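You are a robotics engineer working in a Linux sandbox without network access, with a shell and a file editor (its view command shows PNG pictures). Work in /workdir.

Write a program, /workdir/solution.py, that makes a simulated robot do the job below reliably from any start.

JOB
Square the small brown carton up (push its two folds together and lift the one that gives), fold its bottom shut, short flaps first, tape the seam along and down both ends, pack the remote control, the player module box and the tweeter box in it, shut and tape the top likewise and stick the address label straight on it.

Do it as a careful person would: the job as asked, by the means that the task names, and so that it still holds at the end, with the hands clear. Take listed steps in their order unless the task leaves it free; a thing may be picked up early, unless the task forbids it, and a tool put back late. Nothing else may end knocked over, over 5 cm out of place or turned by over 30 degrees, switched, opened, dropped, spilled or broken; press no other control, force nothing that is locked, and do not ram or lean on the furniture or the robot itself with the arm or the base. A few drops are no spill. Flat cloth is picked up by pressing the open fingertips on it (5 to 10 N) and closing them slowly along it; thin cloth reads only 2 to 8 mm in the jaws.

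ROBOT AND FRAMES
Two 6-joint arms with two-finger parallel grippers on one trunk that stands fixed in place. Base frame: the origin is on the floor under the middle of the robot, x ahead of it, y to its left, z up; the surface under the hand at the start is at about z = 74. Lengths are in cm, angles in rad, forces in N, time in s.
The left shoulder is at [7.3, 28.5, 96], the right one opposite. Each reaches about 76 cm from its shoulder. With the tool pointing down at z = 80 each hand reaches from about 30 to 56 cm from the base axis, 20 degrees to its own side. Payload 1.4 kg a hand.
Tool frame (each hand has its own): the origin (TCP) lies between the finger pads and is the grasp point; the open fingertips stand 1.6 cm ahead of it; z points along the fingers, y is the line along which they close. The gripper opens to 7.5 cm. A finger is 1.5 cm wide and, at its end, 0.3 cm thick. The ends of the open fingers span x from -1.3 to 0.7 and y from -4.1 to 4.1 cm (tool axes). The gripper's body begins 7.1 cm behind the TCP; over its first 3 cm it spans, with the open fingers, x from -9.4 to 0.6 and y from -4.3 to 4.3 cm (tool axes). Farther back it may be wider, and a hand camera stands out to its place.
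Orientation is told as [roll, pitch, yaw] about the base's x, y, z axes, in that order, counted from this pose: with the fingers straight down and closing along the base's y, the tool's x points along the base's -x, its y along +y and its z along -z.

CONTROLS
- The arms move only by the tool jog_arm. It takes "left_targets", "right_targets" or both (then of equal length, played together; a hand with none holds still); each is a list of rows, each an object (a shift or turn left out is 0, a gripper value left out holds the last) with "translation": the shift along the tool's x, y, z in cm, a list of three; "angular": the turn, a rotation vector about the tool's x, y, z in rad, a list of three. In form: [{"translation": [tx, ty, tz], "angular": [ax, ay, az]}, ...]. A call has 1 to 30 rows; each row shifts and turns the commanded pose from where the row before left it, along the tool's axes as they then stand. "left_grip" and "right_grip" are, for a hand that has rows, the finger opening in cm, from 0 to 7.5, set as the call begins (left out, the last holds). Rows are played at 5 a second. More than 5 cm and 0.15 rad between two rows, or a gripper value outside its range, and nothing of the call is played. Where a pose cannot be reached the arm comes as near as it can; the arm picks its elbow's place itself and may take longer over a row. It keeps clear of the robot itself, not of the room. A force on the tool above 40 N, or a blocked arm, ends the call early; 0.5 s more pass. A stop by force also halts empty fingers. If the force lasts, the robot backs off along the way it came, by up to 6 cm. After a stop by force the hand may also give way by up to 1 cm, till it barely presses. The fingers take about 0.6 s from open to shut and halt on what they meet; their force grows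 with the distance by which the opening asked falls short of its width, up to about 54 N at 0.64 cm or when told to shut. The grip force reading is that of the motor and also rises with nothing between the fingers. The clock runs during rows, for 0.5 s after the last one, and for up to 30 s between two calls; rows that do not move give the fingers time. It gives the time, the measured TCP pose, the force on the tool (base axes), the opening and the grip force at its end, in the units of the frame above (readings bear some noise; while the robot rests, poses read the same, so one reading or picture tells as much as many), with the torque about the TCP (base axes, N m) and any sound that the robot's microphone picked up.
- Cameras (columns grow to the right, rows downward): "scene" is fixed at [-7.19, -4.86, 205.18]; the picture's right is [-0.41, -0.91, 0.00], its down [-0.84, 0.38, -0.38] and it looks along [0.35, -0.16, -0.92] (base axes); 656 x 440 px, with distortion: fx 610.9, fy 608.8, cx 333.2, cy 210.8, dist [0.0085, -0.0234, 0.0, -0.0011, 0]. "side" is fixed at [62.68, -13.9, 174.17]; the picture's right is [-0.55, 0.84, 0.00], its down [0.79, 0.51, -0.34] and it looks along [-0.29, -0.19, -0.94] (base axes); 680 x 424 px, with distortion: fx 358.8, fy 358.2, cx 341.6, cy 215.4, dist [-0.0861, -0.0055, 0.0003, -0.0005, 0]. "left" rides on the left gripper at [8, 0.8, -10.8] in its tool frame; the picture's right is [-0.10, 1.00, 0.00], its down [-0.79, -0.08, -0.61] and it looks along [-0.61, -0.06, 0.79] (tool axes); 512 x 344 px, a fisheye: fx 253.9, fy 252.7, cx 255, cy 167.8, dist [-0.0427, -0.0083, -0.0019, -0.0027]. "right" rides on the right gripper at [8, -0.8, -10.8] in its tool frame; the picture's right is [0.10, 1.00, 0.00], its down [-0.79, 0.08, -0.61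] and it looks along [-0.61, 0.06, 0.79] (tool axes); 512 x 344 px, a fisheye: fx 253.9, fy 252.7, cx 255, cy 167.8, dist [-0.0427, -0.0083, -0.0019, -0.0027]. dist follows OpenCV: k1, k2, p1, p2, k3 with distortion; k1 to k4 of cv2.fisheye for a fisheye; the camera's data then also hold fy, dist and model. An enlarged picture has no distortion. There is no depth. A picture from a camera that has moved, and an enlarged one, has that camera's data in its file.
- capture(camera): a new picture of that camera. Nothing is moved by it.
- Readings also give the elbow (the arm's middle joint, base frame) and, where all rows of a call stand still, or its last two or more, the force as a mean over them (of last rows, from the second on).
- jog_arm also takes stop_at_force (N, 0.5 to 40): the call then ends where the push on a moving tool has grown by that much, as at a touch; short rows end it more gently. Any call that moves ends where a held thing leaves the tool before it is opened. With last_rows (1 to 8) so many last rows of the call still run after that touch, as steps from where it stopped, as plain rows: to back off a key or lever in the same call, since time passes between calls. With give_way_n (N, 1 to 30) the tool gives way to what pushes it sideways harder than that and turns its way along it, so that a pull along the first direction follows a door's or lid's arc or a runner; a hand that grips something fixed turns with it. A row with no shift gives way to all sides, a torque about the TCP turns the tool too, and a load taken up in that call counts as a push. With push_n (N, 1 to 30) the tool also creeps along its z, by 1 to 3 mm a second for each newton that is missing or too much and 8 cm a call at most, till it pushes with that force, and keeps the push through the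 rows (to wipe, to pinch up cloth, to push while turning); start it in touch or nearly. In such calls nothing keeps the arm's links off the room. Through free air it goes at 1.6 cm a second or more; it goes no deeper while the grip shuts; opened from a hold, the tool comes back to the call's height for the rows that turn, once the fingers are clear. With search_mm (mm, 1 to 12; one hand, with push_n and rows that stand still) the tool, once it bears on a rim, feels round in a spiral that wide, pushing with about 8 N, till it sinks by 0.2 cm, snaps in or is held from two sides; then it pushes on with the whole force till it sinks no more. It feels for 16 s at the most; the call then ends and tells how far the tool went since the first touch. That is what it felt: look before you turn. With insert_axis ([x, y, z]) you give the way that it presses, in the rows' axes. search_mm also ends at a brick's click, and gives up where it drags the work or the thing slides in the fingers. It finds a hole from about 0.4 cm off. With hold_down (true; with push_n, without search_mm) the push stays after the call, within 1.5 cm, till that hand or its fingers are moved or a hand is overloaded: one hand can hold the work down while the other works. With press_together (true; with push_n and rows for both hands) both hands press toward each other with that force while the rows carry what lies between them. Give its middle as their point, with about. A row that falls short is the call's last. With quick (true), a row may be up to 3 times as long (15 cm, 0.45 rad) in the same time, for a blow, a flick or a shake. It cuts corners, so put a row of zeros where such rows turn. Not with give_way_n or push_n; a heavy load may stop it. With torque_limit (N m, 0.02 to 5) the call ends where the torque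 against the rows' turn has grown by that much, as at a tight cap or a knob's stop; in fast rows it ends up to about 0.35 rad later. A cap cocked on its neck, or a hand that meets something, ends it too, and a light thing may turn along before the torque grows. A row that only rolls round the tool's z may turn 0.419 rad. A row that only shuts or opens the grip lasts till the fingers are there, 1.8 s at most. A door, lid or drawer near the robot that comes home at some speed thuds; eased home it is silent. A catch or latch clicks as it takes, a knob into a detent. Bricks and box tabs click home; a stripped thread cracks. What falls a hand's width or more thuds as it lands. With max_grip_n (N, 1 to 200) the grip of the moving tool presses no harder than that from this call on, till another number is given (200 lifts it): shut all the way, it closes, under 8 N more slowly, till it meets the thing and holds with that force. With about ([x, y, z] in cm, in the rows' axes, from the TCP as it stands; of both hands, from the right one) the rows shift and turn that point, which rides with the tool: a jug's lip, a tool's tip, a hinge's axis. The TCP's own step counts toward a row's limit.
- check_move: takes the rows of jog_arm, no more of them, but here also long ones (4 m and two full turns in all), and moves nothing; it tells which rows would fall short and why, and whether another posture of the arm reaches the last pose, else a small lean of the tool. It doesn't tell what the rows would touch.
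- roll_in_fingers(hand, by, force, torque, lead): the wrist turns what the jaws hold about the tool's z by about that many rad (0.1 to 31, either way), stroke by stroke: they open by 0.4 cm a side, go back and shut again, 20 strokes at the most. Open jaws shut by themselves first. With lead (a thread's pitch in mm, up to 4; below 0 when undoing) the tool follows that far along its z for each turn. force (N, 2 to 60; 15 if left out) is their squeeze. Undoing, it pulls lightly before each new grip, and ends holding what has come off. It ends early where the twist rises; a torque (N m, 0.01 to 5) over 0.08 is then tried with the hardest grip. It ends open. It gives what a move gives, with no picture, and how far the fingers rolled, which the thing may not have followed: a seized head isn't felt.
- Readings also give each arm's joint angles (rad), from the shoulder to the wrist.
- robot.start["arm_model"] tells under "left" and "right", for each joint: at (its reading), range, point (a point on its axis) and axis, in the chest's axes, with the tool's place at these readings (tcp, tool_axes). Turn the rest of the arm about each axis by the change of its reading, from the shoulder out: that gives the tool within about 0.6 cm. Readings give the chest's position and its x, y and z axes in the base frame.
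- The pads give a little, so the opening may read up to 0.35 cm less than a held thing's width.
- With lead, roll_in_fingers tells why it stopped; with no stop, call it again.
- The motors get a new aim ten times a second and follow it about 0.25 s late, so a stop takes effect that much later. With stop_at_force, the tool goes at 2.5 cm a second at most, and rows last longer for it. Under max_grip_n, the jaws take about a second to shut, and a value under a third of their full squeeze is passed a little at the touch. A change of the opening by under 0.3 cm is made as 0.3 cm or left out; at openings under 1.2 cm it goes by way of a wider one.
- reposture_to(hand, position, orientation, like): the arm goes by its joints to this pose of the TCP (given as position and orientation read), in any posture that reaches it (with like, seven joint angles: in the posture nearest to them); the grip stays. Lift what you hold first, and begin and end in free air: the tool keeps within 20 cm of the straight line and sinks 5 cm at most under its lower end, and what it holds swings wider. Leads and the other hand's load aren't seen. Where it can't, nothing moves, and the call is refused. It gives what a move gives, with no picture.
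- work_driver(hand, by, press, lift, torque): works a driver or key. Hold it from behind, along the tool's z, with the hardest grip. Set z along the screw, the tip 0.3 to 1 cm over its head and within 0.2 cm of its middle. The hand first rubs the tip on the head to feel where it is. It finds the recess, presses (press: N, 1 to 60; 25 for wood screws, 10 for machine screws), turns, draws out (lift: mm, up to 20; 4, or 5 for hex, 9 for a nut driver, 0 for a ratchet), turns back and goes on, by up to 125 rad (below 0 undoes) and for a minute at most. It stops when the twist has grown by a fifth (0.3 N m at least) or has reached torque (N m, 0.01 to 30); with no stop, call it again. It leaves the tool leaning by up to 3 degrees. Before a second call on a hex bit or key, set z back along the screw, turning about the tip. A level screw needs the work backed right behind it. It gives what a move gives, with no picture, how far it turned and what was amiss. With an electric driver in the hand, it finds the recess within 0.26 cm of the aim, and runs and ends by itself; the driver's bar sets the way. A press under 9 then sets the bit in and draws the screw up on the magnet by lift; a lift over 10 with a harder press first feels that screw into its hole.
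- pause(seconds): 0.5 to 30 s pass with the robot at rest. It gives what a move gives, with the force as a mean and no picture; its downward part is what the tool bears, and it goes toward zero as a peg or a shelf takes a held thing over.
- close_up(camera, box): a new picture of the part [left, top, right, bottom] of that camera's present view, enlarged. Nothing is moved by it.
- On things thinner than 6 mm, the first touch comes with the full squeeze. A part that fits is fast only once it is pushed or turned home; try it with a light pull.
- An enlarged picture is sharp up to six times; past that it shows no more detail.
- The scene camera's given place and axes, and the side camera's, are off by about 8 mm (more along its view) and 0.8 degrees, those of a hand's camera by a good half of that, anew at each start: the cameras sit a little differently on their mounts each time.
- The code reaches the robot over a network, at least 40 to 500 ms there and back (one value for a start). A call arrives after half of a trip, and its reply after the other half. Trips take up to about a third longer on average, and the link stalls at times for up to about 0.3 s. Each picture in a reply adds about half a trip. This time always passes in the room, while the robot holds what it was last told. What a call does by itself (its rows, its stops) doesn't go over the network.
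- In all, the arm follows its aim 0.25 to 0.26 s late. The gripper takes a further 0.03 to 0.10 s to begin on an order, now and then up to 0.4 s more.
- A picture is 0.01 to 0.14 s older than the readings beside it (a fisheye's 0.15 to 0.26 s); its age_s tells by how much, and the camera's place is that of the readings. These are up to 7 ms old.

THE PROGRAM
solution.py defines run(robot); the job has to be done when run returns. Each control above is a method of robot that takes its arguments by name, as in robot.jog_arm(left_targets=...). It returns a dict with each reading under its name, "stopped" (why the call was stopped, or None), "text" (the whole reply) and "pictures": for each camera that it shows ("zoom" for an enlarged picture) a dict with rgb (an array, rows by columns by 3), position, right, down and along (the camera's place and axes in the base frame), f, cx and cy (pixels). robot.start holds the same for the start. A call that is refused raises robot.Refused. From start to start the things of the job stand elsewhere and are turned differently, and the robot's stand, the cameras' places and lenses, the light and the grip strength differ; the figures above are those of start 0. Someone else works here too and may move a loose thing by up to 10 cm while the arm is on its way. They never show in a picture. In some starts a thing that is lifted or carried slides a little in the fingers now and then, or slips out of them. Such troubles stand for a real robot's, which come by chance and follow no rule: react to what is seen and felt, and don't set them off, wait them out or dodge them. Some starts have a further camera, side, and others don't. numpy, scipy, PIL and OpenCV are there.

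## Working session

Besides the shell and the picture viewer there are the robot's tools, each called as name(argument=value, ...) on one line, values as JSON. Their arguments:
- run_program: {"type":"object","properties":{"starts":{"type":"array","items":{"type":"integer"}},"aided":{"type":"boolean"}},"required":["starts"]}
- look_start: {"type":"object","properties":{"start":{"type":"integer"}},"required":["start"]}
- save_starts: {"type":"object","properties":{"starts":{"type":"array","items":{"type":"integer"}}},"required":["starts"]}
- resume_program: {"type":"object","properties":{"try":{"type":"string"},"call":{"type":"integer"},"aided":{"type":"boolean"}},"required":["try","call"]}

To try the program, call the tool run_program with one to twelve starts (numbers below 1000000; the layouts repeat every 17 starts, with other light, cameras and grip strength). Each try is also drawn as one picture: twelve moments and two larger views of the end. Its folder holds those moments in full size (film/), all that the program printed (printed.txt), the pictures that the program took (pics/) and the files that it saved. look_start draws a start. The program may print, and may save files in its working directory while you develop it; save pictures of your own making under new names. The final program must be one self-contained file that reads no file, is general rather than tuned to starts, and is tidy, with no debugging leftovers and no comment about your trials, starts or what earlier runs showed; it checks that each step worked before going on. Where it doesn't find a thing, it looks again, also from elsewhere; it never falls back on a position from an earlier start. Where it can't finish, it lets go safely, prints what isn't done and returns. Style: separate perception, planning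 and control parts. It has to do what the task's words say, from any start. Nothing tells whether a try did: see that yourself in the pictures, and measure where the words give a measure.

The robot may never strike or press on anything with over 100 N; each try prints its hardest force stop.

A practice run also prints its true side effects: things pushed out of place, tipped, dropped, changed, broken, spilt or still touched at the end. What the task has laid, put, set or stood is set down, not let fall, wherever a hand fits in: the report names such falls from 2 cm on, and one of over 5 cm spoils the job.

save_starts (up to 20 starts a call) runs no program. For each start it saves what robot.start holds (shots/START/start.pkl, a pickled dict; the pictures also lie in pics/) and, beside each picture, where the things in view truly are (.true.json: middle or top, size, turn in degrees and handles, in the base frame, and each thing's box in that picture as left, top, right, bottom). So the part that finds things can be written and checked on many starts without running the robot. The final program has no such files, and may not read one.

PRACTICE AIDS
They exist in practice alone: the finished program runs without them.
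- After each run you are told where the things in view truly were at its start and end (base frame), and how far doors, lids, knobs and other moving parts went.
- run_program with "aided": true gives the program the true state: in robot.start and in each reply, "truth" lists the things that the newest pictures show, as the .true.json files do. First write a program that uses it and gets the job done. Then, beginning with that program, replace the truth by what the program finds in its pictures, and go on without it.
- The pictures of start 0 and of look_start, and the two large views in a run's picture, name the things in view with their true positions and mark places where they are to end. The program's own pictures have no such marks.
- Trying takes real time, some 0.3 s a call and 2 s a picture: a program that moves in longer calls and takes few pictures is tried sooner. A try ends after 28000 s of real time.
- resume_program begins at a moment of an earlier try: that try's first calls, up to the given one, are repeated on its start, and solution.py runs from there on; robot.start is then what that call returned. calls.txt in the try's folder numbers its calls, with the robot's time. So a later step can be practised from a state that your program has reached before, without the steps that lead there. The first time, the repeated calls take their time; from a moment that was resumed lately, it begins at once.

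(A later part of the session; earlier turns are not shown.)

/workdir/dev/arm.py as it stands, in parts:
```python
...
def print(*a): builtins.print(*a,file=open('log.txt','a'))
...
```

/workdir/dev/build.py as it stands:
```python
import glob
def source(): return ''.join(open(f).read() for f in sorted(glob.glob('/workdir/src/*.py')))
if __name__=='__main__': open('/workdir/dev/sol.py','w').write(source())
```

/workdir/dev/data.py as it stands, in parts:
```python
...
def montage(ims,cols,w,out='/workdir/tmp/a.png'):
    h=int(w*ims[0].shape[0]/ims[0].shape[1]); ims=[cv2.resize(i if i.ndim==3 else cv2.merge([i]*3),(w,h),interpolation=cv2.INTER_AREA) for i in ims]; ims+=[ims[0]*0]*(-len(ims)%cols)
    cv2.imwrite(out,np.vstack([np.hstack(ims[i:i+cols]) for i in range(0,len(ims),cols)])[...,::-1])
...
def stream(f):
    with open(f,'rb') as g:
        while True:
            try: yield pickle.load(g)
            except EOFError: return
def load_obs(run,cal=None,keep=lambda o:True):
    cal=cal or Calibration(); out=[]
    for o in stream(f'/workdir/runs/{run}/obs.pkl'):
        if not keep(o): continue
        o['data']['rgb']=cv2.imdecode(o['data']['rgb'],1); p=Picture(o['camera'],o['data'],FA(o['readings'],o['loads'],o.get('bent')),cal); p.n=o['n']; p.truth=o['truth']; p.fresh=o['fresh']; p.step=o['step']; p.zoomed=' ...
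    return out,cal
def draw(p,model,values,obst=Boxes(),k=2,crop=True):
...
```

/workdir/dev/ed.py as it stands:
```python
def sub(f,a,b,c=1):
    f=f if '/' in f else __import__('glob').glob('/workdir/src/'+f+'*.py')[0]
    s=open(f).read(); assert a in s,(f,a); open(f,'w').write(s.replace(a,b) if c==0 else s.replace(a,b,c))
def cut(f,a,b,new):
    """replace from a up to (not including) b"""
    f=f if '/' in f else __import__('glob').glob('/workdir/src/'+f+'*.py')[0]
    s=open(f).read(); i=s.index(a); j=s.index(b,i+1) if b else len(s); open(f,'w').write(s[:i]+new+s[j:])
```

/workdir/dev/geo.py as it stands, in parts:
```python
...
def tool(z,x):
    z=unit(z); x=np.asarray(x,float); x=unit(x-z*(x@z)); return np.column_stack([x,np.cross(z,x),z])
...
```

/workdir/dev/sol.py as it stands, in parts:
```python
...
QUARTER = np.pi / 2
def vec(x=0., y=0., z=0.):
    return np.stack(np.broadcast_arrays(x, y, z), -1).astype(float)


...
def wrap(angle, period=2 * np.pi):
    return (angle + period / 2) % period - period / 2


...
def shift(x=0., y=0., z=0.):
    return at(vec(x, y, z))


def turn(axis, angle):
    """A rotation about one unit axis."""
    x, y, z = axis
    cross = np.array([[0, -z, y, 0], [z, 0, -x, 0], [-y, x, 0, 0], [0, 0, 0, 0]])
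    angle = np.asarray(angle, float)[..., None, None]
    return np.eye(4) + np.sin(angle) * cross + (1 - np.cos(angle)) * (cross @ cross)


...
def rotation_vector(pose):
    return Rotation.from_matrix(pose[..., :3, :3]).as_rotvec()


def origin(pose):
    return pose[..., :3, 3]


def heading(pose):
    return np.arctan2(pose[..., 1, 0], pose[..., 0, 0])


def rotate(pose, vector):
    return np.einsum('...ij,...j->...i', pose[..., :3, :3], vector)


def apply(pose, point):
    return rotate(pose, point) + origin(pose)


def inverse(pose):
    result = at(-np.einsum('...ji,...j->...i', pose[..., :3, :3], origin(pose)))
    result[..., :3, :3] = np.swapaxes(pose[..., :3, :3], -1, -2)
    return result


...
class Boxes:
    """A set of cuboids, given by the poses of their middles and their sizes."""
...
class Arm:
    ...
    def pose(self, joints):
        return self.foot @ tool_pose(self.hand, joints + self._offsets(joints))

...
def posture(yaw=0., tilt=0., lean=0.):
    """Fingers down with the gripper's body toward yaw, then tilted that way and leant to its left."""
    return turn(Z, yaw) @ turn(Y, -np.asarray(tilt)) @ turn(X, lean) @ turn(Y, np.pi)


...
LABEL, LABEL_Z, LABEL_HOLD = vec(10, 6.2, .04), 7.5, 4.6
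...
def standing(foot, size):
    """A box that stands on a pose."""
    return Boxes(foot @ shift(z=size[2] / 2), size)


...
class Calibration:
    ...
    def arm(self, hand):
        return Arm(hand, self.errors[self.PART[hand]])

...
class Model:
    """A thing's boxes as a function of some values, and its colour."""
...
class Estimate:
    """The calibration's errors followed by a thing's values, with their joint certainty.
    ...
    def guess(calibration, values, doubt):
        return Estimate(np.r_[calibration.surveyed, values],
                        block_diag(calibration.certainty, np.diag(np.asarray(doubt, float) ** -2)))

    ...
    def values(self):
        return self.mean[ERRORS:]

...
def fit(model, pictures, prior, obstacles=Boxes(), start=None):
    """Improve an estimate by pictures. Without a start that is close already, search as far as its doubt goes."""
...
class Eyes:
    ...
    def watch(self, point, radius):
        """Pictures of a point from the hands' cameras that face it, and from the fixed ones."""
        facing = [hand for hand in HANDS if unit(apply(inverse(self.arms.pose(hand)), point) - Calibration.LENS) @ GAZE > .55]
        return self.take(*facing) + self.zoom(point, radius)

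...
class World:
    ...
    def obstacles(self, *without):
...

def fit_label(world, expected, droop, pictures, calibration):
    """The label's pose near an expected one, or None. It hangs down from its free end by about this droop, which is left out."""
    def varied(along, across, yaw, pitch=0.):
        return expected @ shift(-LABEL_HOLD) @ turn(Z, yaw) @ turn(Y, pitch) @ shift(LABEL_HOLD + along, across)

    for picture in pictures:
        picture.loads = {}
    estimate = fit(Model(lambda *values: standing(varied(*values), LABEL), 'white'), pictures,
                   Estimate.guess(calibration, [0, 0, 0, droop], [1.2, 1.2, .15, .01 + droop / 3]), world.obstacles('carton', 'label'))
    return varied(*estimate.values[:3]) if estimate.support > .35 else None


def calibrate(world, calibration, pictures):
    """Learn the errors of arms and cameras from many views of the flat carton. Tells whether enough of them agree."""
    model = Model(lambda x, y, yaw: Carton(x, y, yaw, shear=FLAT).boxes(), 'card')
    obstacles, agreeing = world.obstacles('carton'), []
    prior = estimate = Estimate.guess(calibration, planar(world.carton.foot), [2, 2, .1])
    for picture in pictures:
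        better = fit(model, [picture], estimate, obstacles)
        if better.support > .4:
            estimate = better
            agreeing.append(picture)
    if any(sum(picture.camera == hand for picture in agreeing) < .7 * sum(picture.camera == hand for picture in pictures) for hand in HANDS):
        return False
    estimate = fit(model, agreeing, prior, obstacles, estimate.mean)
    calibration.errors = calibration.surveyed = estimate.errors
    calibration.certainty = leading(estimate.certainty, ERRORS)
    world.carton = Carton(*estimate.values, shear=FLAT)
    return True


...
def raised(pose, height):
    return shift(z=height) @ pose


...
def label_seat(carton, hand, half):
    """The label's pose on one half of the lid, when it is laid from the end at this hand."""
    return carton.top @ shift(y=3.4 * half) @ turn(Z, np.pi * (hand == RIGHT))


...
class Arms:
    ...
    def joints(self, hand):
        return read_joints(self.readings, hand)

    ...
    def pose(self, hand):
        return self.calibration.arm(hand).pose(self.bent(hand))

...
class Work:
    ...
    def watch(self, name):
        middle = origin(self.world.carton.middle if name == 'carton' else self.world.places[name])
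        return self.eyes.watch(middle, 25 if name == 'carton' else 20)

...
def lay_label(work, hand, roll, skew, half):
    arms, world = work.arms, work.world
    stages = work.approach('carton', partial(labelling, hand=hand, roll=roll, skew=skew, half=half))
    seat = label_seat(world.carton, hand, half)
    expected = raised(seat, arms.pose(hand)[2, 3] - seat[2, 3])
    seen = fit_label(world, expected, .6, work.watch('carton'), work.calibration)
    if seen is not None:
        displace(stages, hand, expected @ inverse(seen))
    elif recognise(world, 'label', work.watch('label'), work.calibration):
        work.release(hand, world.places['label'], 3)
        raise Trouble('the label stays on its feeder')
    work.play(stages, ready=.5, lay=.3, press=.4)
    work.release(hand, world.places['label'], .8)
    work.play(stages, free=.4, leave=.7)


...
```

```bash
cd /workdir && cat src/f_work.py
```

```text
# =============================================================================
# The job: seeing, planning and moving put together
# =============================================================================

class Work:
    def __init__(self, robot):
        self.calibration = Calibration()
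        self.arms = Arms(robot, self.calibration)
        self.eyes = Eyes(robot, self.arms, self.calibration)
        self.world = World()
        self.spot = self.bed = self.gun_home = self.gun_stand = self.label_hold = None
        self.outcomes, self.immovable = [], set()

    def choose(self, ways, *without):
        """The numbers of the best ways, and their room. A single hand also keeps clear of the other one."""
        others = None if len(ways) == 2 else self.arms.balls(OTHER[next(iter(ways))])
        return choose(self.calibration, ways, self.world.obstacles(*without), others)

    def room(self, ways, *without):
        return choose(self.calibration, ways, self.world.obstacles(*without))[1]

    def plan(self, ways):
        """The stages of the best ways to work on the carton."""
        return chosen(ways, self.choose(ways, 'carton')[0])

    def approach(self, name, *plans, busy=False):
        """Take the hands to where the first good plan for a thing begins, and see that the thing is still there.

        Returns the plan's stages. A hand that has no part in it makes way, unless it is busy.
        """
        def made(plan):
            return plan(self.world.carton if name == 'carton' else self.world.places[name])

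        for _ in range(5):
            rated = []
            for plan in plans:
                ways = made(plan)
                rated.append((*(self.choose(ways, name) if busy else choose(self.calibration, ways, self.world.obstacles(name))), plan))
                if rated[-1][1] > 1:
                    break
            numbers, room, plan = max(rated, key=lambda rating: rating[1])
            ways, before = made(plan), self.world.place(name)
            if room < .5 and not busy and not self.arms.loads and make_way(self, name, ways):
                continue
            if room < -1.5:
                raise Trouble(f'the hands have no room at the {name}')
            self.go_to(ways, numbers, busy)
            self.look(name, stay=busy)
            apart, turned = distance(before, self.world.place(name))
            if apart < 2.5 and turned < .25:
                stages = chosen(made(plan), numbers)
                if apart + 10 * turned > .7:
                    self.arms.move(stages['ready'])
                return stages
        raise Trouble(f'the {name} does not stay in its place')

    def go_to(self, ways, numbers, busy=False):
        """Take the hands to the first poses of these ways."""
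        goals = {hand: ways[hand].poses[number, 0] for hand, number in numbers.items()}
        grips = {hand: ways[hand].opening for hand in ways if hand not in self.arms.loads}
        if len(ways) == 1 and not busy:
            (hand, number), = numbers.items()
            arm = self.calibration.arm(hand)
            joints, swept = arm.solve(ways[hand].poses[number])[0], np.tile(np.pad(ways[hand].swept[::7], [(0, 0), (0, 1)]), 2)
            for coming in (joints[:1], np.linspace(self.arms.joints(hand), joints[0], 6)):
                needed = np.vstack([*arm.balls(np.vstack([coming, joints]), WIDE_OPEN), swept])
                if ball_gaps(self.arms.balls(OTHER[hand]), needed).min() < 6 + len(coming):
                    goals[OTHER[hand]] = self.view(OTHER[hand], origin(goals[hand]), 38, others=needed + [0, 0, 0, 4 + len(coming)] * 2)
                if self.routes(goals, grips):
                    break
        self.travel(goals, grips)

    def play(self, stages, **paces):
        for name, pace in paces.items():
            self.arms.move(stages[name], pace)

    def release(self, hand, place, opening):
        """Open the jaws, and note where their load is left."""
        name = self.arms.loads.pop(hand).name
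        self.world.held.discard(name)
        self.world.places[name] = place
        self.arms.aims[hand] = Aim(self.arms.aims[hand].pose)
        self.arms.grip({hand: opening})

    def regard(self, hand):
        """See how its load now lies in a hand."""
        load = self.arms.loads[hand]
        load.pose = fit_held(load.name, load.pose, *self.eyes.take(hand), self.calibration)
        return load

    def routes(self, goals, grips):
        """Clear routes of the hands to poses: one move for both if they can go together, else one for each, or none."""
        arms, obstacles = self.arms, self.world.obstacles()
        openings = {hand: max(arms.opening(hand), grips.get(hand, 0)) for hand in HANDS}

        def balls(hand, joints):
            return self.calibration.arm(hand).balls(joints, openings[hand], arms.load_balls(hand))

        def routed(hand, others):
            arm = self.calibration.arm(hand)
            goal = np.clip(arm.solve(goals[hand])[0], JOINT_LOW, JOINT_HIGH)
            return route(arm, arms.joints(hand), goal, openings[hand], arms.load_balls(hand), obstacles, balls(OTHER[hand], others))

        for first in goals:
            second = OTHER[first]
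            routes = {first: routed(first, arms.joints(second))}
            if routes[first] is not None and second in goals:
                routes[second] = routed(second, routes[first][-1])
            if any(way is None for way in routes.values()):
                continue
            if second in goals:
                together = in_step(routes)
                gaps = ball_gaps(*(balls(hand, np.linspace(way[:-1], way[1:], 20)) for hand, way in together.items())).min(-1)
                if gaps.min() > min(3, gaps[0, 0] - .3, gaps[-1, -1] - .3):
                    return [{hand: way[1:] for hand, way in together.items()}]
                if ball_gaps(balls(first, routes[first][-1]), balls(second, routes[second][0])).min() < min(2, gaps[-1, -1] - .3):
                    continue
            return [{hand: way[1:]} for hand, way in routes.items()]
        return []

    def travel(self, goals, grips=None):
        """Take the hands through free air to poses."""
        grips = grips or {}
        moves = self.routes(goals, grips)
        if not moves:
            raise Trouble('there is no clear way for the hands')
        for ways in moves:
            self.arms.follow(ways, .55 if self.arms.loads.keys() & ways else 1., {hand: grips[hand] for hand in grips.keys() & ways})

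    def view(self, hand, target, far, liking=lambda joints: 0, others=None):
        """A pose from which the hand's camera sees a point, clear of other balls or else of the other arm."""
        poses = viewing(target, far * np.array([.9, 1.05, 1.2, 1.5, 2]), span(.6, 1.5, .15),
                        bearing(hand, target) + span(-1.4, 1.4, .35), span(-1, 1, .5))
        joints = self.calibration.arm(hand).solve(poses)[0]
        eyes, screens = apply(poses, Calibration.LENS), self.world.obstacles('carton') + TRUNK
        hidden = np.mean([screens.hide(target + vec(aside, 0, 8), eyes) for aside in (-5, 0, 5)], 0)
        remote = np.maximum(norm(eyes - target) / far - 1.2, 0)
        ways = Ways(WIDE_OPEN, liking(joints) - stride(joints, self.arms.joints(hand)) / 80 - 6 * hidden - 12 * remote,
                    load=self.arms.load_balls(hand), slack=np.full(HAND_BALLS, -2.), look=[poses])
        others = self.arms.balls(OTHER[hand]) if others is None else others
        return poses[choose(self.calibration, {hand: ways}, self.world.obstacles(), others)[0][hand]]

    def look_around(self, targets=None, far=38):
        """Pictures from all cameras, with those of the hands on a point each, by default on either side of the table."""
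        targets = targets or {LEFT: apply(self.world.table, vec(20, 22)), RIGHT: apply(self.world.table, vec(88, 22))}
        left, arm = self.view(LEFT, targets[LEFT], far, others=np.array([[30, -50, 105, 22.] * 2])), self.calibration.arm(LEFT)
        right = self.view(RIGHT, targets[RIGHT], far, others=arm.balls(arm.solve(left)[0], WIDE_OPEN))
        self.travel({LEFT: left, RIGHT: right})
        return self.eyes.take(*HANDS, *self.eyes.fixed)

    def peer(self, target, direction):
        """Pictures of a point, with the right hand's camera in this direction from it."""
        def liking(joints):
            return 15 * unit(apply(tool_pose(RIGHT, joints), Calibration.LENS) - target) @ unit(direction)

        self.travel({RIGHT: self.view(RIGHT, target, 30, liking)})
        return self.eyes.watch(target, 25)

    def watch(self, name):
        middle = origin(self.world.carton.middle if name == 'carton' else self.world.places[name])
        return self.eyes.watch(middle, 25 if name == 'carton' else 20)

    def sight(self, name, pictures, within=NEARBY):
        return recognise(self.world, name, pictures, self.calibration, within)

    def glance(self, name, within=NEARBY):
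        return self.sight(name, self.watch(name), within)

    def review(self):
        """See whether any of the loose things has been moved."""
        pictures = self.eyes.take(*self.eyes.fixed)
        for name in (GUN, *GOODS):
            if name in self.world.places.keys() - self.world.held:
                self.sight(name, pictures)

    def look(self, name, stay=False):
        """See where a thing is now. Unless the hands have to stay, they look from elsewhere if need be."""
        if self.glance(name) or stay:
            return
        pictures = self.look_around(dict.fromkeys(HANDS, origin(self.world.place(name))), 32)
        if not self.sight(name, pictures):
            self.world.lost |= {name} & {GUN, *GOODS}
            self.seek(name, pictures)

    def seek(self, name, pictures):
        """Find a thing anywhere on the table, in these pictures or in further ones from other places."""
        tries = [{hand: apply(self.world.table, vec(52 + SIDE[hand] * aside, deep)) for hand in HANDS}
                 for aside, deep in ((25, 30), (10, 18), (40, 12))]
        if not self.sight(name, pictures, ANYWHERE) and not any(self.sight(name, self.look_around(targets, 32), ANYWHERE) for targets in tries):
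            raise Trouble(f'the {name} is nowhere to be seen')

    def foresee(self, *outcomes):
        """Note the states in which the next moves may leave the carton, the intended one first."""
        self.outcomes = outcomes

    def judge(self):
        """See which of the foreseen states the carton is in, and return the pictures that show it."""
        world, outcomes = self.world, self.outcomes or [self.world.carton]
        world.carton, target = outcomes[0], origin(outcomes[0].middle)
        pictures = self.eyes.watch(target, 25)
        for attempt in range(3):
            if attempt == 2:
                pictures = self.look_around(dict.fromkeys(HANDS, target))
            carton, estimate = find_carton(world, outcomes, pictures, self.calibration, (0, NEARBY + 4, ANYWHERE)[attempt])
            if estimate.support > .45 - .05 * attempt:
                world.carton, self.calibration.errors, self.outcomes = carton, estimate.errors, []
                return pictures
        raise Trouble('the carton is not as expected')

    def expect(self, angles):
        """See where the carton is, now that these flaps are folded, and return the pictures that show it."""
        world = self.world
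        world.carton, pictures = world.carton.folded(angles), self.watch('carton')
        if not recognise(world, 'carton', pictures, self.calibration):
            raise Trouble('the carton is not as expected')
        return pictures

    def check_flaps(self, angles):
        """See that the carton is in its place, with these flaps folded about so far, and return the angles that show."""
        world, pictures = self.world, self.expect(angles)
        seen = read_flaps(world, pictures)
        if any(seen.flaps[flap] < min(angle, QUARTER) - .3 for flap, angle in angles.items()):
            world.carton = seen
            raise Trouble('a flap does not fold')
        return seen.flaps
```

```bash
cd /workdir && cat > tmp/lab2.py <<'E'
import sys; sys.path.insert(0,'dev')
from data import *
np.set_printoptions(precision=1)
cases=[]; ims=[]
for run in sys.argv[1:]:
    T=dict(stream(f'runs/{run}/truth.pkl')); fits=list(stream(f'runs/{run}/fits.pkl'))
    H=list(stream(f'runs/{run}/hist.pkl')); lay=[i for i,h in enumerate(H) if h[1]=='label' and getattr(h[3][h[6][0]],'name','')=='lay'][0]
    n=H[lay-1][0]; hand=H[lay][5][0]; f=[f for f in fits if f[0]<=n][-1]; world,cal=f[5],f[6]; world.carton=f[7]
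    ps,_=load_obs(run,cal,lambda o:f[0]<o['n']<n)
    L=ps[-1].truth['address label']; tool=cal.arm(hand).pose(ps[-1].joints[hand])
    half=np.sign(apply(inverse(world.carton.top),origin(tool))[1]); seat=label_seat(world.carton,hand,half); expected=raised(seat,tool[2,3]-seat[2,3])
    cases.append((run,world,cal,ps,expected,L,hand,tool))
    def varied(along, across, yaw, pitch=0.): return expected @ shift(-LABEL_HOLD) @ turn(Z, yaw) @ turn(Y, pitch) @ shift(LABEL_HOLD + along, across)
    for p in ps: p.loads={}
    m=Model(lambda *values: standing(varied(*values), LABEL), 'white')
    e=fit(m,ps,Estimate.guess(cal,[0,0,0,.6],[1.2,1.2,.15,.21]),world.obstacles('carton','label'))
    print(run[4:],hand,[p.camera[:2] for p in ps],'sup %.2f'%e.support,e.values[:2],np.degrees(e.values[2:]),'true yaw %.1f'%np.degrees(wrap(np.radians(L['yaw']+90)-heading(expected),np.pi)),'tilt',L['tilt'],L['size'],apply(inverse(expected),np.array(L['centre'])),'tool',np.degrees(rotation_vector(inverse(expected)@tool@inverse(posture(0,QUARTER)))))
    if run[9:] in('10','17','1'): ims+=[draw(p,m,e.values) for p in ps]+[ps[0].rgb*0]*(4-len(ps))
montage(ims,4,330)
pickle.dump(cases,open('tmp/labcases.pkl','wb'))
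E
python3 tmp/lab2.py 071_start{1,4,5,10,11,12,17,31}; sed -n 180,196p src/d3_places.py
```

```text
start1 left ['le', 'ri', 'sc', 'si'] sup 0.58 [0.6 0.2] [-1.4 33.6] true yaw -0.8 tilt 38 [6.2, 10.0, 0.0] [-0.4  0.3 -3. ] tool [-87.8  22.3  22.5]
start4 left ['le', 'ri', 'sc', 'si'] sup 0.64 [0.6 0.2] [-1.9 35.2] true yaw -0.7 tilt 38 [6.2, 10.0, 0.0] [-0.2  0.  -3.2] tool [-88.   22.9  22.1]
start5 left ['le', 'ri', 'sc', 'si'] sup 0.42 [ 0.3 -0.3] [ 1.9 33.7] true yaw 2.5 tilt 38 [6.2, 10.0, 0.0] [-0.5 -0.  -3. ] tool [-93.    4.9  40.4]
start10 left ['le', 'ri', 'sc', 'si'] sup 0.63 [ 0.7 -0.2] [-1.  34.4] true yaw 3.6 tilt 38 [6.2, 10.0, 0.0] [-0.2 -0.2 -2.9] tool [81.1 39.  -5.2]
start11 left ['le', 'ri', 'sc', 'si'] sup 0.70 [0.7 0.3] [-0.7 35. ] true yaw -0.4 tilt 38 [6.2, 10.0, 0.0] [-0.4  0.2 -3. ] tool [-87.9  22.4  22.4]
start12 left ['le', 'ri', 'sc', 'si'] sup 0.57 [0.5 0.5] [ 1.5 35.7] true yaw 1.7 tilt 38 [6.2, 10.0, 0.0] [-0.6  0.8 -3.2] tool [-87.7  22.5  22.1]
start17 left ['le', 'ri', 'sc', 'si'] sup 0.38 [-0.3  0.4] [-4.8 27.2] true yaw 1.5 tilt 38 [6.2, 10.0, 0.0] [-0.5  0.1 -3. ] tool [-90.7  14.2  31.3]
start31 right ['le', 'ri', 'sc', 'si'] sup 0.36 [ 0.8 -0.1] [ 2.7 30.7] true yaw 3.2 tilt 43 [6.2, 10.0, 0.0] [-0.2 -0.3 -3.5] tool [ 83.9  35.5 -18.4]


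def label_hold(calibration, world):
    """Where the carton is to stand, which hand is to take the label and how, and the half of the lid for it."""
    carton = world.carton

    def plans(choice):
        spot, grip, half = choice
        yield peeling(world.places['label'], *grip, carton.placed(spot).boxes())
        yield labelling(carton.placed(spot), *grip, half)

    spots = [carton.foot] + [spot for spot in carton.foot @ shift([0, -9, 9, -9, 9], [-7, 0, 0, -6, -6])
                             if world.inset(origin(spot)) > 12
                             and choose(calibration, sliding(carton, spot, 0), world.obstacles('carton'))[1] > 1]
    choices = list(product(spots, product(HANDS, (-QUARTER, QUARTER), span(-.6, .6, .2)), (-1, 1)))
    likings = np.array([-3 * abs(skew) - 2 * (spot is not spots[0]) for spot, (_, _, skew), _ in choices])
    return best_place(calibration, choices, likings, plans, world.obstacles('label', 'carton'))
```

View /workdir/tmp/a.png

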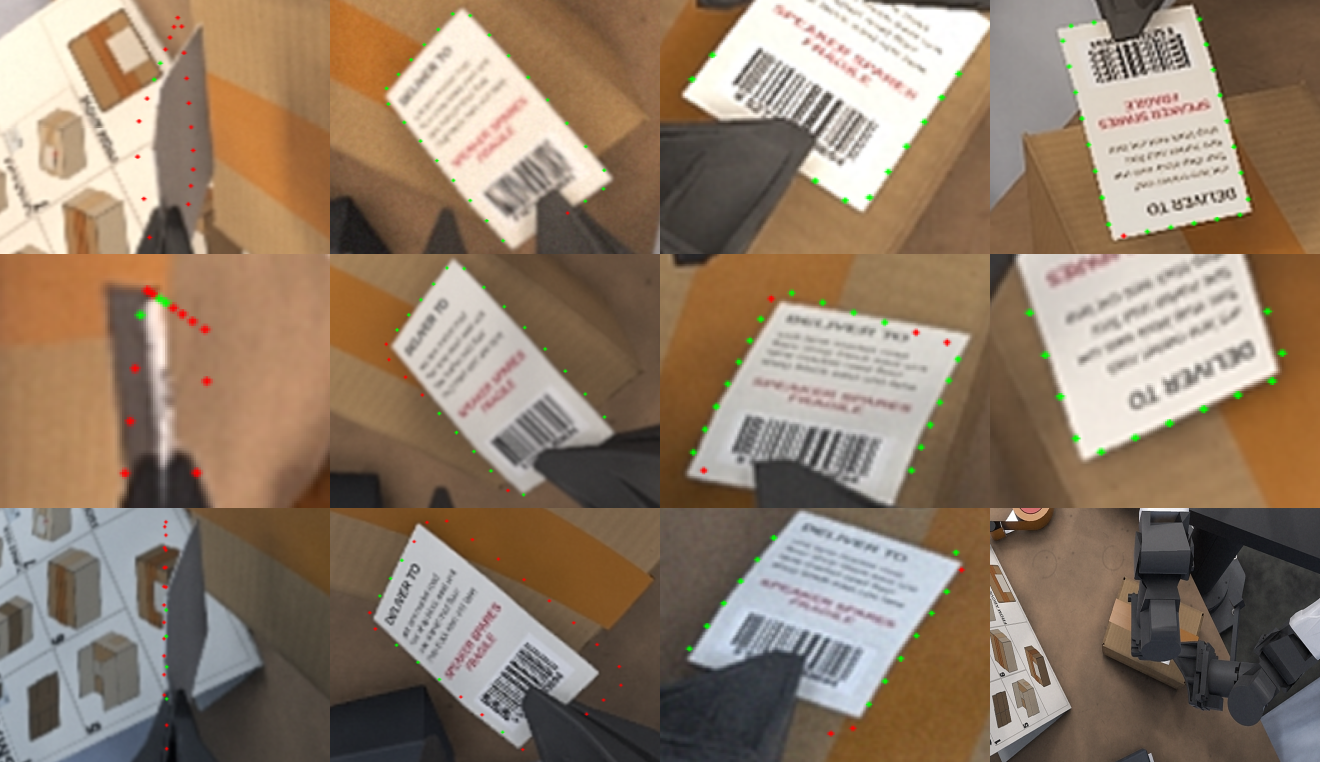

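```bash
cd /workdir && grep -n "def standing" -A4 src/b_models.py; cat > tmp/lab3.py <<'E'
import sys; sys.path.insert(0,'dev')
from data import *
np.set_printoptions(precision=1)
for mode in (0,1):
  print('mode',mode)
  for run,world,cal,ps,expected,L,hand,tool in pickle.load(open('tmp/labcases.pkl','rb')):
    ps=[p for p in ps if p.camera!=hand]
    n=rotate(inverse(expected)@tool,Y); n*=np.sign(n[2]); roll0=-np.arctan2(n[1],n[2])
    def varied(along, across, yaw, up=0., roll=0., pitch=0.): return expected @ shift(-LABEL_HOLD,0,up) @ turn(Z, yaw) @ turn(X,roll)@ turn(Y, pitch) @ shift(LABEL_HOLD + along, across)
    if mode==0: m=Model(lambda *values: standing(varied(*values), LABEL), 'white')
    else: m=Model(lambda *values: Boxes(varied(*values)@turn(Y,[-.06,.06])@shift([-2.5,2.5]), [LABEL*[.5,1,1]]*2), 'white')
    e=fit(m,ps,Estimate.guess(cal,[0,0,0,0,roll0,.65],[1.,1.,.06,.5,.05,.1]),world.obstacles('carton','label'))
    ty=np.degrees(wrap(np.radians(L['yaw']+90)-heading(expected),np.pi))
    print(run[9:],'sup %.2f'%e.support,e.values[[0,1,3]],np.degrees(e.values[[4,5]]),'roll0 %.0f'%np.degrees(roll0),'yaw %.1f true %.1f'%(np.degrees(e.values[2]),ty),rotate(inverse(expected),origin(varied(*e.values))-L['centre']))
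E
python3 tmp/lab3.py
```

```text
290:def standing(foot, size):
291-    """A box that stands on a pose."""
292-    return Boxes(foot @ shift(z=size[2] / 2), size)
293-
294-
mode 0
1 sup 0.77 [0.6 0.2 0. ] [ 2.  35.1] roll0 0 yaw -2.0 true -0.8 [ 0.1 -0.2  0.1]
4 sup 0.86 [0.8 0.2 0.1] [ 0.3 35.8] roll0 0 yaw -1.9 true -0.7 [-0.   0.   0.2]
5 sup 0.82 [0.3 0.1 0. ] [-10.1  34.8] roll0 -13 yaw 1.9 true 2.5 [ 0.  -0.3  0.2]
10 sup 0.88 [ 0.5  0.  -0.1] [-8.3 33. ] roll0 -12 yaw 1.8 true 3.6 [-0.1 -0.1  0.1]
11 sup 0.88 [0.7 0.3 0.1] [ 1.2 35.3] roll0 0 yaw -1.1 true -0.4 [0.1 0.1 0. ]
12 sup 0.88 [ 0.4  0.5 -0.1] [ 2.1 35.8] roll0 0 yaw 0.5 true 1.7 [ 0.1 -0.1  0.2]
17 sup 0.70 [0.5 0.7 0. ] [-4.4 36.3] roll0 -6 yaw 1.5 true 1.5 [-0.   0.5 -0. ]
31 sup 0.49 [ 0.8 -0.   0. ] [-5.3 38.3] roll0 -7 yaw 4.1 true 3.2 [-0.1  0.3  0.2]
mode 1
1 sup 0.78 [0.7 0.1 0.3] [ 1.8 34.6] roll0 0 yaw -2.0 true -0.8 [ 0.2 -0.2  0.3]
4 sup 0.89 [0.9 0.2 0.4] [ 0.2 35.5] roll0 0 yaw -1.9 true -0.7 [ 0.1 -0.   0.4]
5 sup 0.88 [0.5 0.1 0.2] [-10.4  34.3] roll0 -13 yaw 1.8 true 2.5 [ 0.1 -0.3  0.4]
10 sup 0.91 [ 0.6 -0.   0.1] [-8.  32.6] roll0 -12 yaw 1.8 true 3.6 [ 0.1 -0.1  0.3]
11 sup 0.89 [0.8 0.2 0.3] [ 1.  35.1] roll0 0 yaw -1.1 true -0.4 [0.2 0.  0.2]
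12 sup 0.90 [0.5 0.5 0. ] [ 2.2 35.4] roll0 0 yaw 0.4 true 1.7 [ 0.2 -0.1  0.3]
17 sup 0.80 [0.6 0.7 0.3] [-4.8 35.8] roll0 -6 yaw 1.3 true 1.5 [0.1 0.5 0.2]
31 sup 0.50 [ 0.9 -0.   0.2] [-4.9 37.8] roll0 -7 yaw 4.1 true 3.2 [-0.   0.3  0.4]
```

```bash
cd /workdir && grep -n "loads" src/c1_pictures.py; cat dev/ed.py | head -20; cat dev/dry.sh
```

```text
99:        self.loads = {hand: arms.load_balls(hand) for hand in HANDS}
113:        balls = np.concatenate([calibration.arm(hand).balls(self.joints[hand], self.openings[hand], self.loads.get(hand))[:, :4]
def sub(f,a,b,c=1):
    f=f if '/' in f else __import__('glob').glob('/workdir/src/'+f+'*.py')[0]
    s=open(f).read(); assert a in s,(f,a); open(f,'w').write(s.replace(a,b) if c==0 else s.replace(a,b,c))
def cut(f,a,b,new):
    """replace from a up to (not including) b"""
    f=f if '/' in f else __import__('glob').glob('/workdir/src/'+f+'*.py')[0]
    s=open(f).read(); i=s.index(a); j=s.index(b,i+1) if b else len(s); open(f,'w').write(s[:i]+new+s[j:])
#!/bin/bash
cd /workdir; python3 dev/build.py && python3 dev/fake.py ${@:-0} 2>&1 | egrep -v "^[0-9]+ (F |fit|see)" | tail -${N:-4} | cut -c1-200
```

```bash
cd /workdir && python3 - <<'E'
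import sys; sys.path.insert(0,'dev')
from ed import *
cut('c5','def fit_label','def calibrate','''def fit_label(world, expected, droop, pictures, calibration):
    """The label's pose near an expected one, or None. It hangs down from its free end by about this droop, which is left out."""
    def varied(along, across, yaw, up=0., roll=0., pitch=0.):
        return expected @ shift(-LABEL_HOLD, 0, up) @ turn(Z, yaw) @ turn(X, roll) @ turn(Y, pitch) @ shift(LABEL_HOLD + along, across)

    for picture in pictures:
        picture.loads = {}
    prior = Estimate.guess(calibration, [0, 0, 0, 0, 0, droop], [1.2, 1.2, .1, *(.01 + droop * vec(.8, .2, .15))])
    estimate = fit(Model(lambda *values: standing(varied(*values), LABEL), 'white'), pictures, prior, world.obstacles('carton', 'label'))
    return varied(*estimate.values[:3]) if estimate.support > .35 else None


''')
sub('g5',"seen = fit_label(world, expected, .6, work.watch('carton'), work.calibration)","seen = fit_label(world, expected, .62, [picture for picture in work.watch('carton') if picture.camera != hand], work.calibration)")
E
python3 dev/build.py; cat > tmp/lab4.py <<'E'
import sys; sys.path.insert(0,'dev')
from data import *
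np.set_printoptions(precision=1)
for run,world,cal,ps,expected,L,hand,tool in pickle.load(open('tmp/labcases.pkl','rb')):
    ty=np.degrees(wrap(np.radians(L['yaw']+90)-heading(expected),np.pi)); o=[]
    for no in ((),('side',)):
        s=fit_label(world,expected,.62,[p for p in ps if p.camera not in (hand,*no)],cal)
        o.append(None if s is None else np.r_[origin(inverse(expected)@s)[:2],np.degrees(heading(inverse(expected)@s))-ty])
    print(run[9:],*o)
E
python3 tmp/lab4.py; dev/dry.sh 6
```

```text
1 [ 0.6 -0.1 -1.9] [ 0.6 -0.1 -1.7]
4 [ 0.8 -0.  -1.4] [ 0.8  0.  -1.4]
5 [ 0.3  0.2 -0.5] [ 0.4  0.3 -0.5]
10 [ 0.5  0.1 -2.1] [ 0.5  0.1 -2. ]
11 [ 0.7  0.2 -0.9] [ 0.7  0.2 -1. ]
12 [ 0.4  0.5 -1.4] [ 0.5  0.4 -1.4]
17 [ 0.5  0.8 -0.3] [ 0.5  0.8 -0.3]
31 [0.8 0.2 0.4] [0.8 0.2 0.4]
333 == seal4 t=828 cpu=22
359 == label t=915 cpu=23
378 == clear t=966 cpu=24
379 == end t=967 cpu=24
```

```bash
cd /workdir; cp tmp/sol_auto.py solution.py; cat solution.py
```

```text
import sys; sys.path.insert(0,'/workdir/dev')
from harness import *
G.abort=False; G.patience=6; G.tight=.3
def run(robot): auto(robot)
```

run_program(starts=[6,8,15,16,19,20,24,26,30,34,48,22], aided=true)

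```text
start 6: the program ran to its end; ended at 1303 s after 1029 calls; force stops 1, the hardest at 40 N; side effects: none; picture: runs/072_start6/film.png
truly, at the start (base frame, cm): small brown carton middle [45.6, -33.5, 74.2], turned -144.0 degrees; remote control middle [55.9, -9.8, 74.9], turned -47.0 degrees; small brown carton inside top [43.1, -30.1, 81.3], turned -144.0 degrees; player module box middle [51.8, -1.0, 75.4], turned 76.0 degrees; tweeter box middle [69.8, -5.8, 75.8], turned -41.0 degrees; address label middle [60.3, -17.1, 81.5], turned -156.0 degrees; small brown carton back bottom flap middle [29.3, -34.8, 75.1], turned to 0.0 degrees (shut 90.0, open 0.0); small brown carton back wall middle [34.2, -41.7, 75.1], turned to 178.0 degrees (shut 90.0, open 0.0); small brown carton front bottom flap middle [40.7, -26.7, 74.2], turned to 0.0 degrees (shut 90.0, open 0.0); small brown carton left bottom flap middle [43.4, -25.3, 74.8], turned to 0.0 degrees (shut 90.0, open 0.0); small brown carton left wall middle [48.0, -31.8, 74.8], turned to 2.0 degrees (shut 90.0, open 0.0); small brown carton back top flap middle [39.0, -48.5, 75.1], turned to 0.0 degrees (shut 90.0, open 0.0); small brown carton front top flap middle [50.4, -40.3, 74.2], turned to 0.0 degrees (shut 90.0, open 0.0); small brown carton left top flap middle [52.7, -38.3, 74.8], turned to 0.0 degrees (shut 90.0, open 0.0); red tape gun middle [9.7, -53.8, 76.9], turned -66.0 degrees; label feeder middle [61.6, -20.1, 77.7], turned -156.0 degrees
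truly, at the end (base frame, cm): small brown carton middle [47.0, -23.3, 79.0], turned -98.0 degrees; address label middle [36.8, -21.0, 84.0], turned 173.0 degrees; small brown carton back top flap middle [36.3, -21.7, 83.8], turned to 90.3 degrees (shut 90.0, open 0.0); small brown carton right top flap middle [38.9, -28.8, 83.4], turned to 90.0 degrees (shut 90.0, open 0.0); small brown carton front top flap middle [43.5, -22.8, 83.8], turned to 90.3 degrees (shut 90.0, open 0.0); small brown carton back wall middle [32.8, -21.2, 79.0], turned to 90.1 degrees (shut 90.0, open 0.0); small brown carton left top flap middle [40.9, -15.7, 83.4], turned to 90.0 degrees (shut 90.0, open 0.0); small brown carton right wall middle [38.4, -32.3, 79.0], turned to 89.9 degrees (shut 90.0, open 0.0); small brown carton left wall middle [41.4, -12.2, 79.0], turned to 89.9 degrees (shut 90.0, open 0.0); label feeder middle [61.6, -20.1, 77.7], turned -156.0 degrees; red tape gun middle [10.1, -55.6, 76.9], turned -18.0 degrees
truly, parts that move: small brown carton back bottom flap turns from 90 (shut) to 0 (open) degrees: 0 at the start, -10.5 to 90.4 on the way, 90 at the end; small brown carton back wall turns from 90 (shut) to 0 (open) degrees: 178 at the start, 45 to 178 on the way, 90.1 at the end; small brown carton front bottom flap turns from 90 (shut) to 0 (open) degrees: 0 at the start, -1 to 90.4 on the way, 90 at the end; small brown carton left bottom flap turns from 90 (shut) to 0 (open) degrees: 0 at the start, 0 to 130.4 on the way, 89.7 at the end; small brown carton left wall turns from 90 (shut) to 0 (open) degrees: 2 at the start, 2 to 135 on the way, 89.9 at the end; small brown carton back top flap turns from 90 (shut) to 0 (open) degrees: 0 at the start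, -10.7 to 90.4 on the way, 90.3 at the end; small brown carton front top flap turns from 90 (shut) to 0 (open) degrees: 0 at the start, -1.1 to 90.4 on the way, 90.3 at the end; small brown carton left top flap turns from 90 (shut) to 0 (open) degrees: 0 at the start, 0 to 119.1 on the way, 90 at the end

start 8: the program ran to its end; ended at 1459 s after 1065 calls; force stops 0; side effects: none; picture: runs/072_start8/film.png
truly, at the start (base frame, cm): remote control middle [42.3, 6.7, 74.9], turned 12.0 degrees; small brown carton inside top [33.4, -24.7, 81.3], turned -150.0 degrees; player module box middle [31.7, -5.5, 75.4], turned -50.0 degrees; tweeter box middle [48.3, -6.5, 75.8], turned -124.0 degrees; address label middle [56.2, -11.2, 81.5], turned -117.0 degrees; small brown carton back bottom flap middle [19.2, -28.0, 75.1], turned to 0.0 degrees (shut 90.0, open 0.0); small brown carton back wall middle [23.3, -35.3, 75.1], turned to 178.0 degrees (shut 90.0, open 0.0); small brown carton front bottom flap middle [31.3, -21.1, 74.2], turned to 0.0 degrees (shut 90.0, open 0.0); small brown carton left bottom flap middle [34.1, -19.9, 74.8], turned to 0.0 degrees (shut 90.0, open 0.0); small brown carton left wall middle [38.1, -26.9, 74.8], turned to 2.0 degrees (shut 90.0, open 0.0); small brown carton right bottom flap middle [16.7, -29.9, 74.4], turned to -0.0 degrees (shut 90.0, open 0.0); small brown carton right wall middle [20.7, -36.8, 74.4], turned to 2.0 degrees (shut 90.0, open 0.0); small brown carton back top flap middle [27.5, -42.6, 75.1], turned to 0.0 degrees (shut 90.0, open 0.0); small brown carton front top flap middle [39.6, -35.7, 74.2], turned to 0.0 degrees (shut 90.0, open 0.0); small brown carton left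 top flap middle [42.0, -33.8, 74.8], turned to 0.0 degrees (shut 90.0, open 0.0); small brown carton right top flap middle [24.7, -43.7, 74.4], turned to -0.0 degrees (shut 90.0, open 0.0)
truly, at the end (base frame, cm): small brown carton middle [43.0, -18.5, 79.0], turned -94.0 degrees; address label middle [32.6, -17.2, 84.0], turned 178.0 degrees; small brown carton back top flap middle [32.2, -17.6, 83.8], turned to 90.3 degrees (shut 90.0, open 0.0); small brown carton right top flap middle [35.3, -24.5, 83.4], turned to 90.0 degrees (shut 90.0, open 0.0); small brown carton front top flap middle [39.4, -18.2, 83.8], turned to 90.3 degrees (shut 90.0, open 0.0); small brown carton back wall middle [28.7, -17.4, 79.0], turned to 90.1 degrees (shut 90.0, open 0.0); small brown carton left top flap middle [36.3, -11.3, 83.4], turned to 90.0 degrees (shut 90.0, open 0.0); small brown carton right wall middle [35.0, -28.1, 79.0], turned to 89.9 degrees (shut 90.0, open 0.0); small brown carton left wall middle [36.6, -7.8, 79.0], turned to 89.9 degrees (shut 90.0, open 0.0); label feeder middle [59.1, -12.7, 77.7], turned -117.0 degrees; red tape gun middle [6.3, -53.3, 76.9], turned -16.0 degrees; carton leaflet middle [43.5, -59.0, 87.3], turned -128.0 degrees
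truly, parts that move: small brown carton back bottom flap turns from 90 (shut) to 0 (open) degrees: 0 at the start, -10.9 to 90.4 on the way, 90 at the end; small brown carton back wall turns from 90 (shut) to 0 (open) degrees: 178 at the start, 45 to 178 on the way, 90.1 at the end; small brown carton front bottom flap turns from 90 (shut) to 0 (open) degrees: 0 at the start, -1.9 to 90.4 on the way, 90 at the end; small brown carton left bottom flap turns from 90 (shut) to 0 (open) degrees: 0 at the start, 0 to 120.6 on the way, 89.7 at the end; small brown carton left wall turns from 90 (shut) to 0 (open) degrees: 2 at the start, 2 to 135 on the way, 89.9 at the end; small brown carton right bottom flap turns from 90 (shut) to 0 (open) degrees: -0 at the start, -0 to 120.8 on the way, 89.7 at the end; small brown carton right wall turns from 90 (shut) to 0 (open) degrees: 2 at the start, 2 to 135 on the way, 89.9 at the end; small brown carton back top flap turns from 90 (shut) to 0 (open) degrees: 0 at the start, -11.8 to 90.4 on the way, 90.3 at the end

start 15: the program ran to its end; ended at 883 s after 531 calls; force stops 3, the hardest at 40 N; side effects: pk carton right is still touched; picture: runs/072_start15/film.png
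truly, at the start (base frame, cm): small brown carton middle [25.0, -25.4, 74.2], turned -127.0 degrees; remote control middle [37.1, -13.5, 74.9], turned -136.0 degrees; small brown carton inside top [21.7, -22.8, 81.3], turned -127.0 degrees; player module box middle [29.7, -3.7, 75.4], turned -137.0 degrees; tweeter box middle [42.3, -5.2, 75.8], turned -125.0 degrees; address label middle [49.8, -10.9, 81.5], turned -142.0 degrees; small brown carton left top flap middle [33.2, -27.8, 74.8], turned to 0.0 degrees (shut 90.0, open 0.0); small brown carton front top flap middle [31.7, -30.4, 74.2], turned to 0.0 degrees (shut 90.0, open 0.0); small brown carton left wall middle [26.8, -23.0, 74.8], turned to 2.0 degrees (shut 90.0, open 0.0); small brown carton back top flap middle [23.3, -41.6, 75.1], turned to 0.0 degrees (shut 90.0, open 0.0); small brown carton back wall middle [16.6, -36.6, 75.1], turned to 178.0 degrees (shut 90.0, open 0.0); small brown carton left bottom flap middle [20.5, -18.2, 74.8], turned to 0.0 degrees (shut 90.0, open 0.0); small brown carton front bottom flap middle [18.3, -20.3, 74.2], turned to 0.0 degrees (shut 90.0, open 0.0); small brown carton back bottom flap middle [9.9, -31.5, 75.1], turned to 0.0 degrees (shut 90.0, open 0.0); carton leaflet middle [31.6, -58.6, 87.3], turned -139.0 degrees; label feeder middle [51.8, -13.5, 77.7], turned -142.0 degrees
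truly, at the end (base frame, cm): small brown carton middle [32.3, -29.6, 74.2], turned -83.0 degrees; remote control middle [65.7, -21.7, 74.9], turned -61.0 degrees; player module box middle [57.0, -33.3, 75.4], turned -91.0 degrees; tweeter box middle [41.9, 12.2, 75.8], turned -120.0 degrees; address label middle [49.8, -10.9, 81.5], turned -142.0 degrees; small brown carton right wall middle [33.4, -39.3, 81.4], turned to 93.1 degrees (shut 90.0, open 0.0); small brown carton left wall middle [31.0, -19.1, 81.3], turned to 93.1 degrees (shut 90.0, open 0.0); small brown carton right bottom flap middle [25.5, -40.2, 81.3], turned to 1.2 degrees (shut 90.0, open 0.0); small brown carton right top flap middle [41.4, -38.4, 81.3], turned to -0.0 degrees (shut 90.0, open 0.0); small brown carton left bottom flap middle [23.1, -20.0, 81.3], turned to 0.0 degrees (shut 90.0, open 0.0); small brown carton left top flap middle [39.0, -18.2, 81.4], turned to 1.4 degrees (shut 90.0, open 0.0); small brown carton back wall middle [32.2, -28.8, 88.5], turned to 86.9 degrees (shut 90.0, open 0.0); small brown carton back bottom flap middle [23.9, -29.8, 88.5], turned to 0.7 degrees (shut 90.0, open 0.0); small brown carton back top flap middle [40.5, -27.8, 88.5], turned to 0.4 degrees (shut 90.0, open 0.0); small brown carton front bottom flap middle [24.0, -30.6, 74.2], turned to 0.5 degrees (shut 90.0, open 0.0); small brown carton front top flap middle [40.6, -28.6, 74.2], turned to 0.9 degrees (shut 90.0, open 0.0)
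truly, parts that move: small brown carton left top flap turns from 90 (shut) to 0 (open) degrees: 0 at the start, -2.2 to 1.4 on the way, 1.4 at the end; small brown carton front top flap turns from 90 (shut) to 0 (open) degrees: 0 at the start, 0 to 5.6 on the way, 0.9 at the end; small brown carton left wall turns from 90 (shut) to 0 (open) degrees: 2 at the start, 2 to 135 on the way, 93.1 at the end; small brown carton back top flap turns from 90 (shut) to 0 (open) degrees: 0 at the start, 0 to 0.6 on the way, 0.4 at the end; small brown carton back wall turns from 90 (shut) to 0 (open) degrees: 178 at the start, 45 to 178 on the way, 86.9 at the end; small brown carton left bottom flap turns from 90 (shut) to 0 (open) degrees: 0 at the start, 0 to 0 on the way, 0 at the end; small brown carton front bottom flap turns from 90 (shut) to 0 (open) degrees: 0 at the start, 0 to 0.6 on the way, 0.5 at the end; small brown carton back bottom flap turns from 90 (shut) to 0 (open) degrees: 0 at the start, 0 to 0.9 on the way, 0.7 at the end

start 16: the program ran to its end; ended at 1551 s after 1106 calls; force stops 2, the hardest at 40 N; side effects: none; picture: runs/072_start16/film.png
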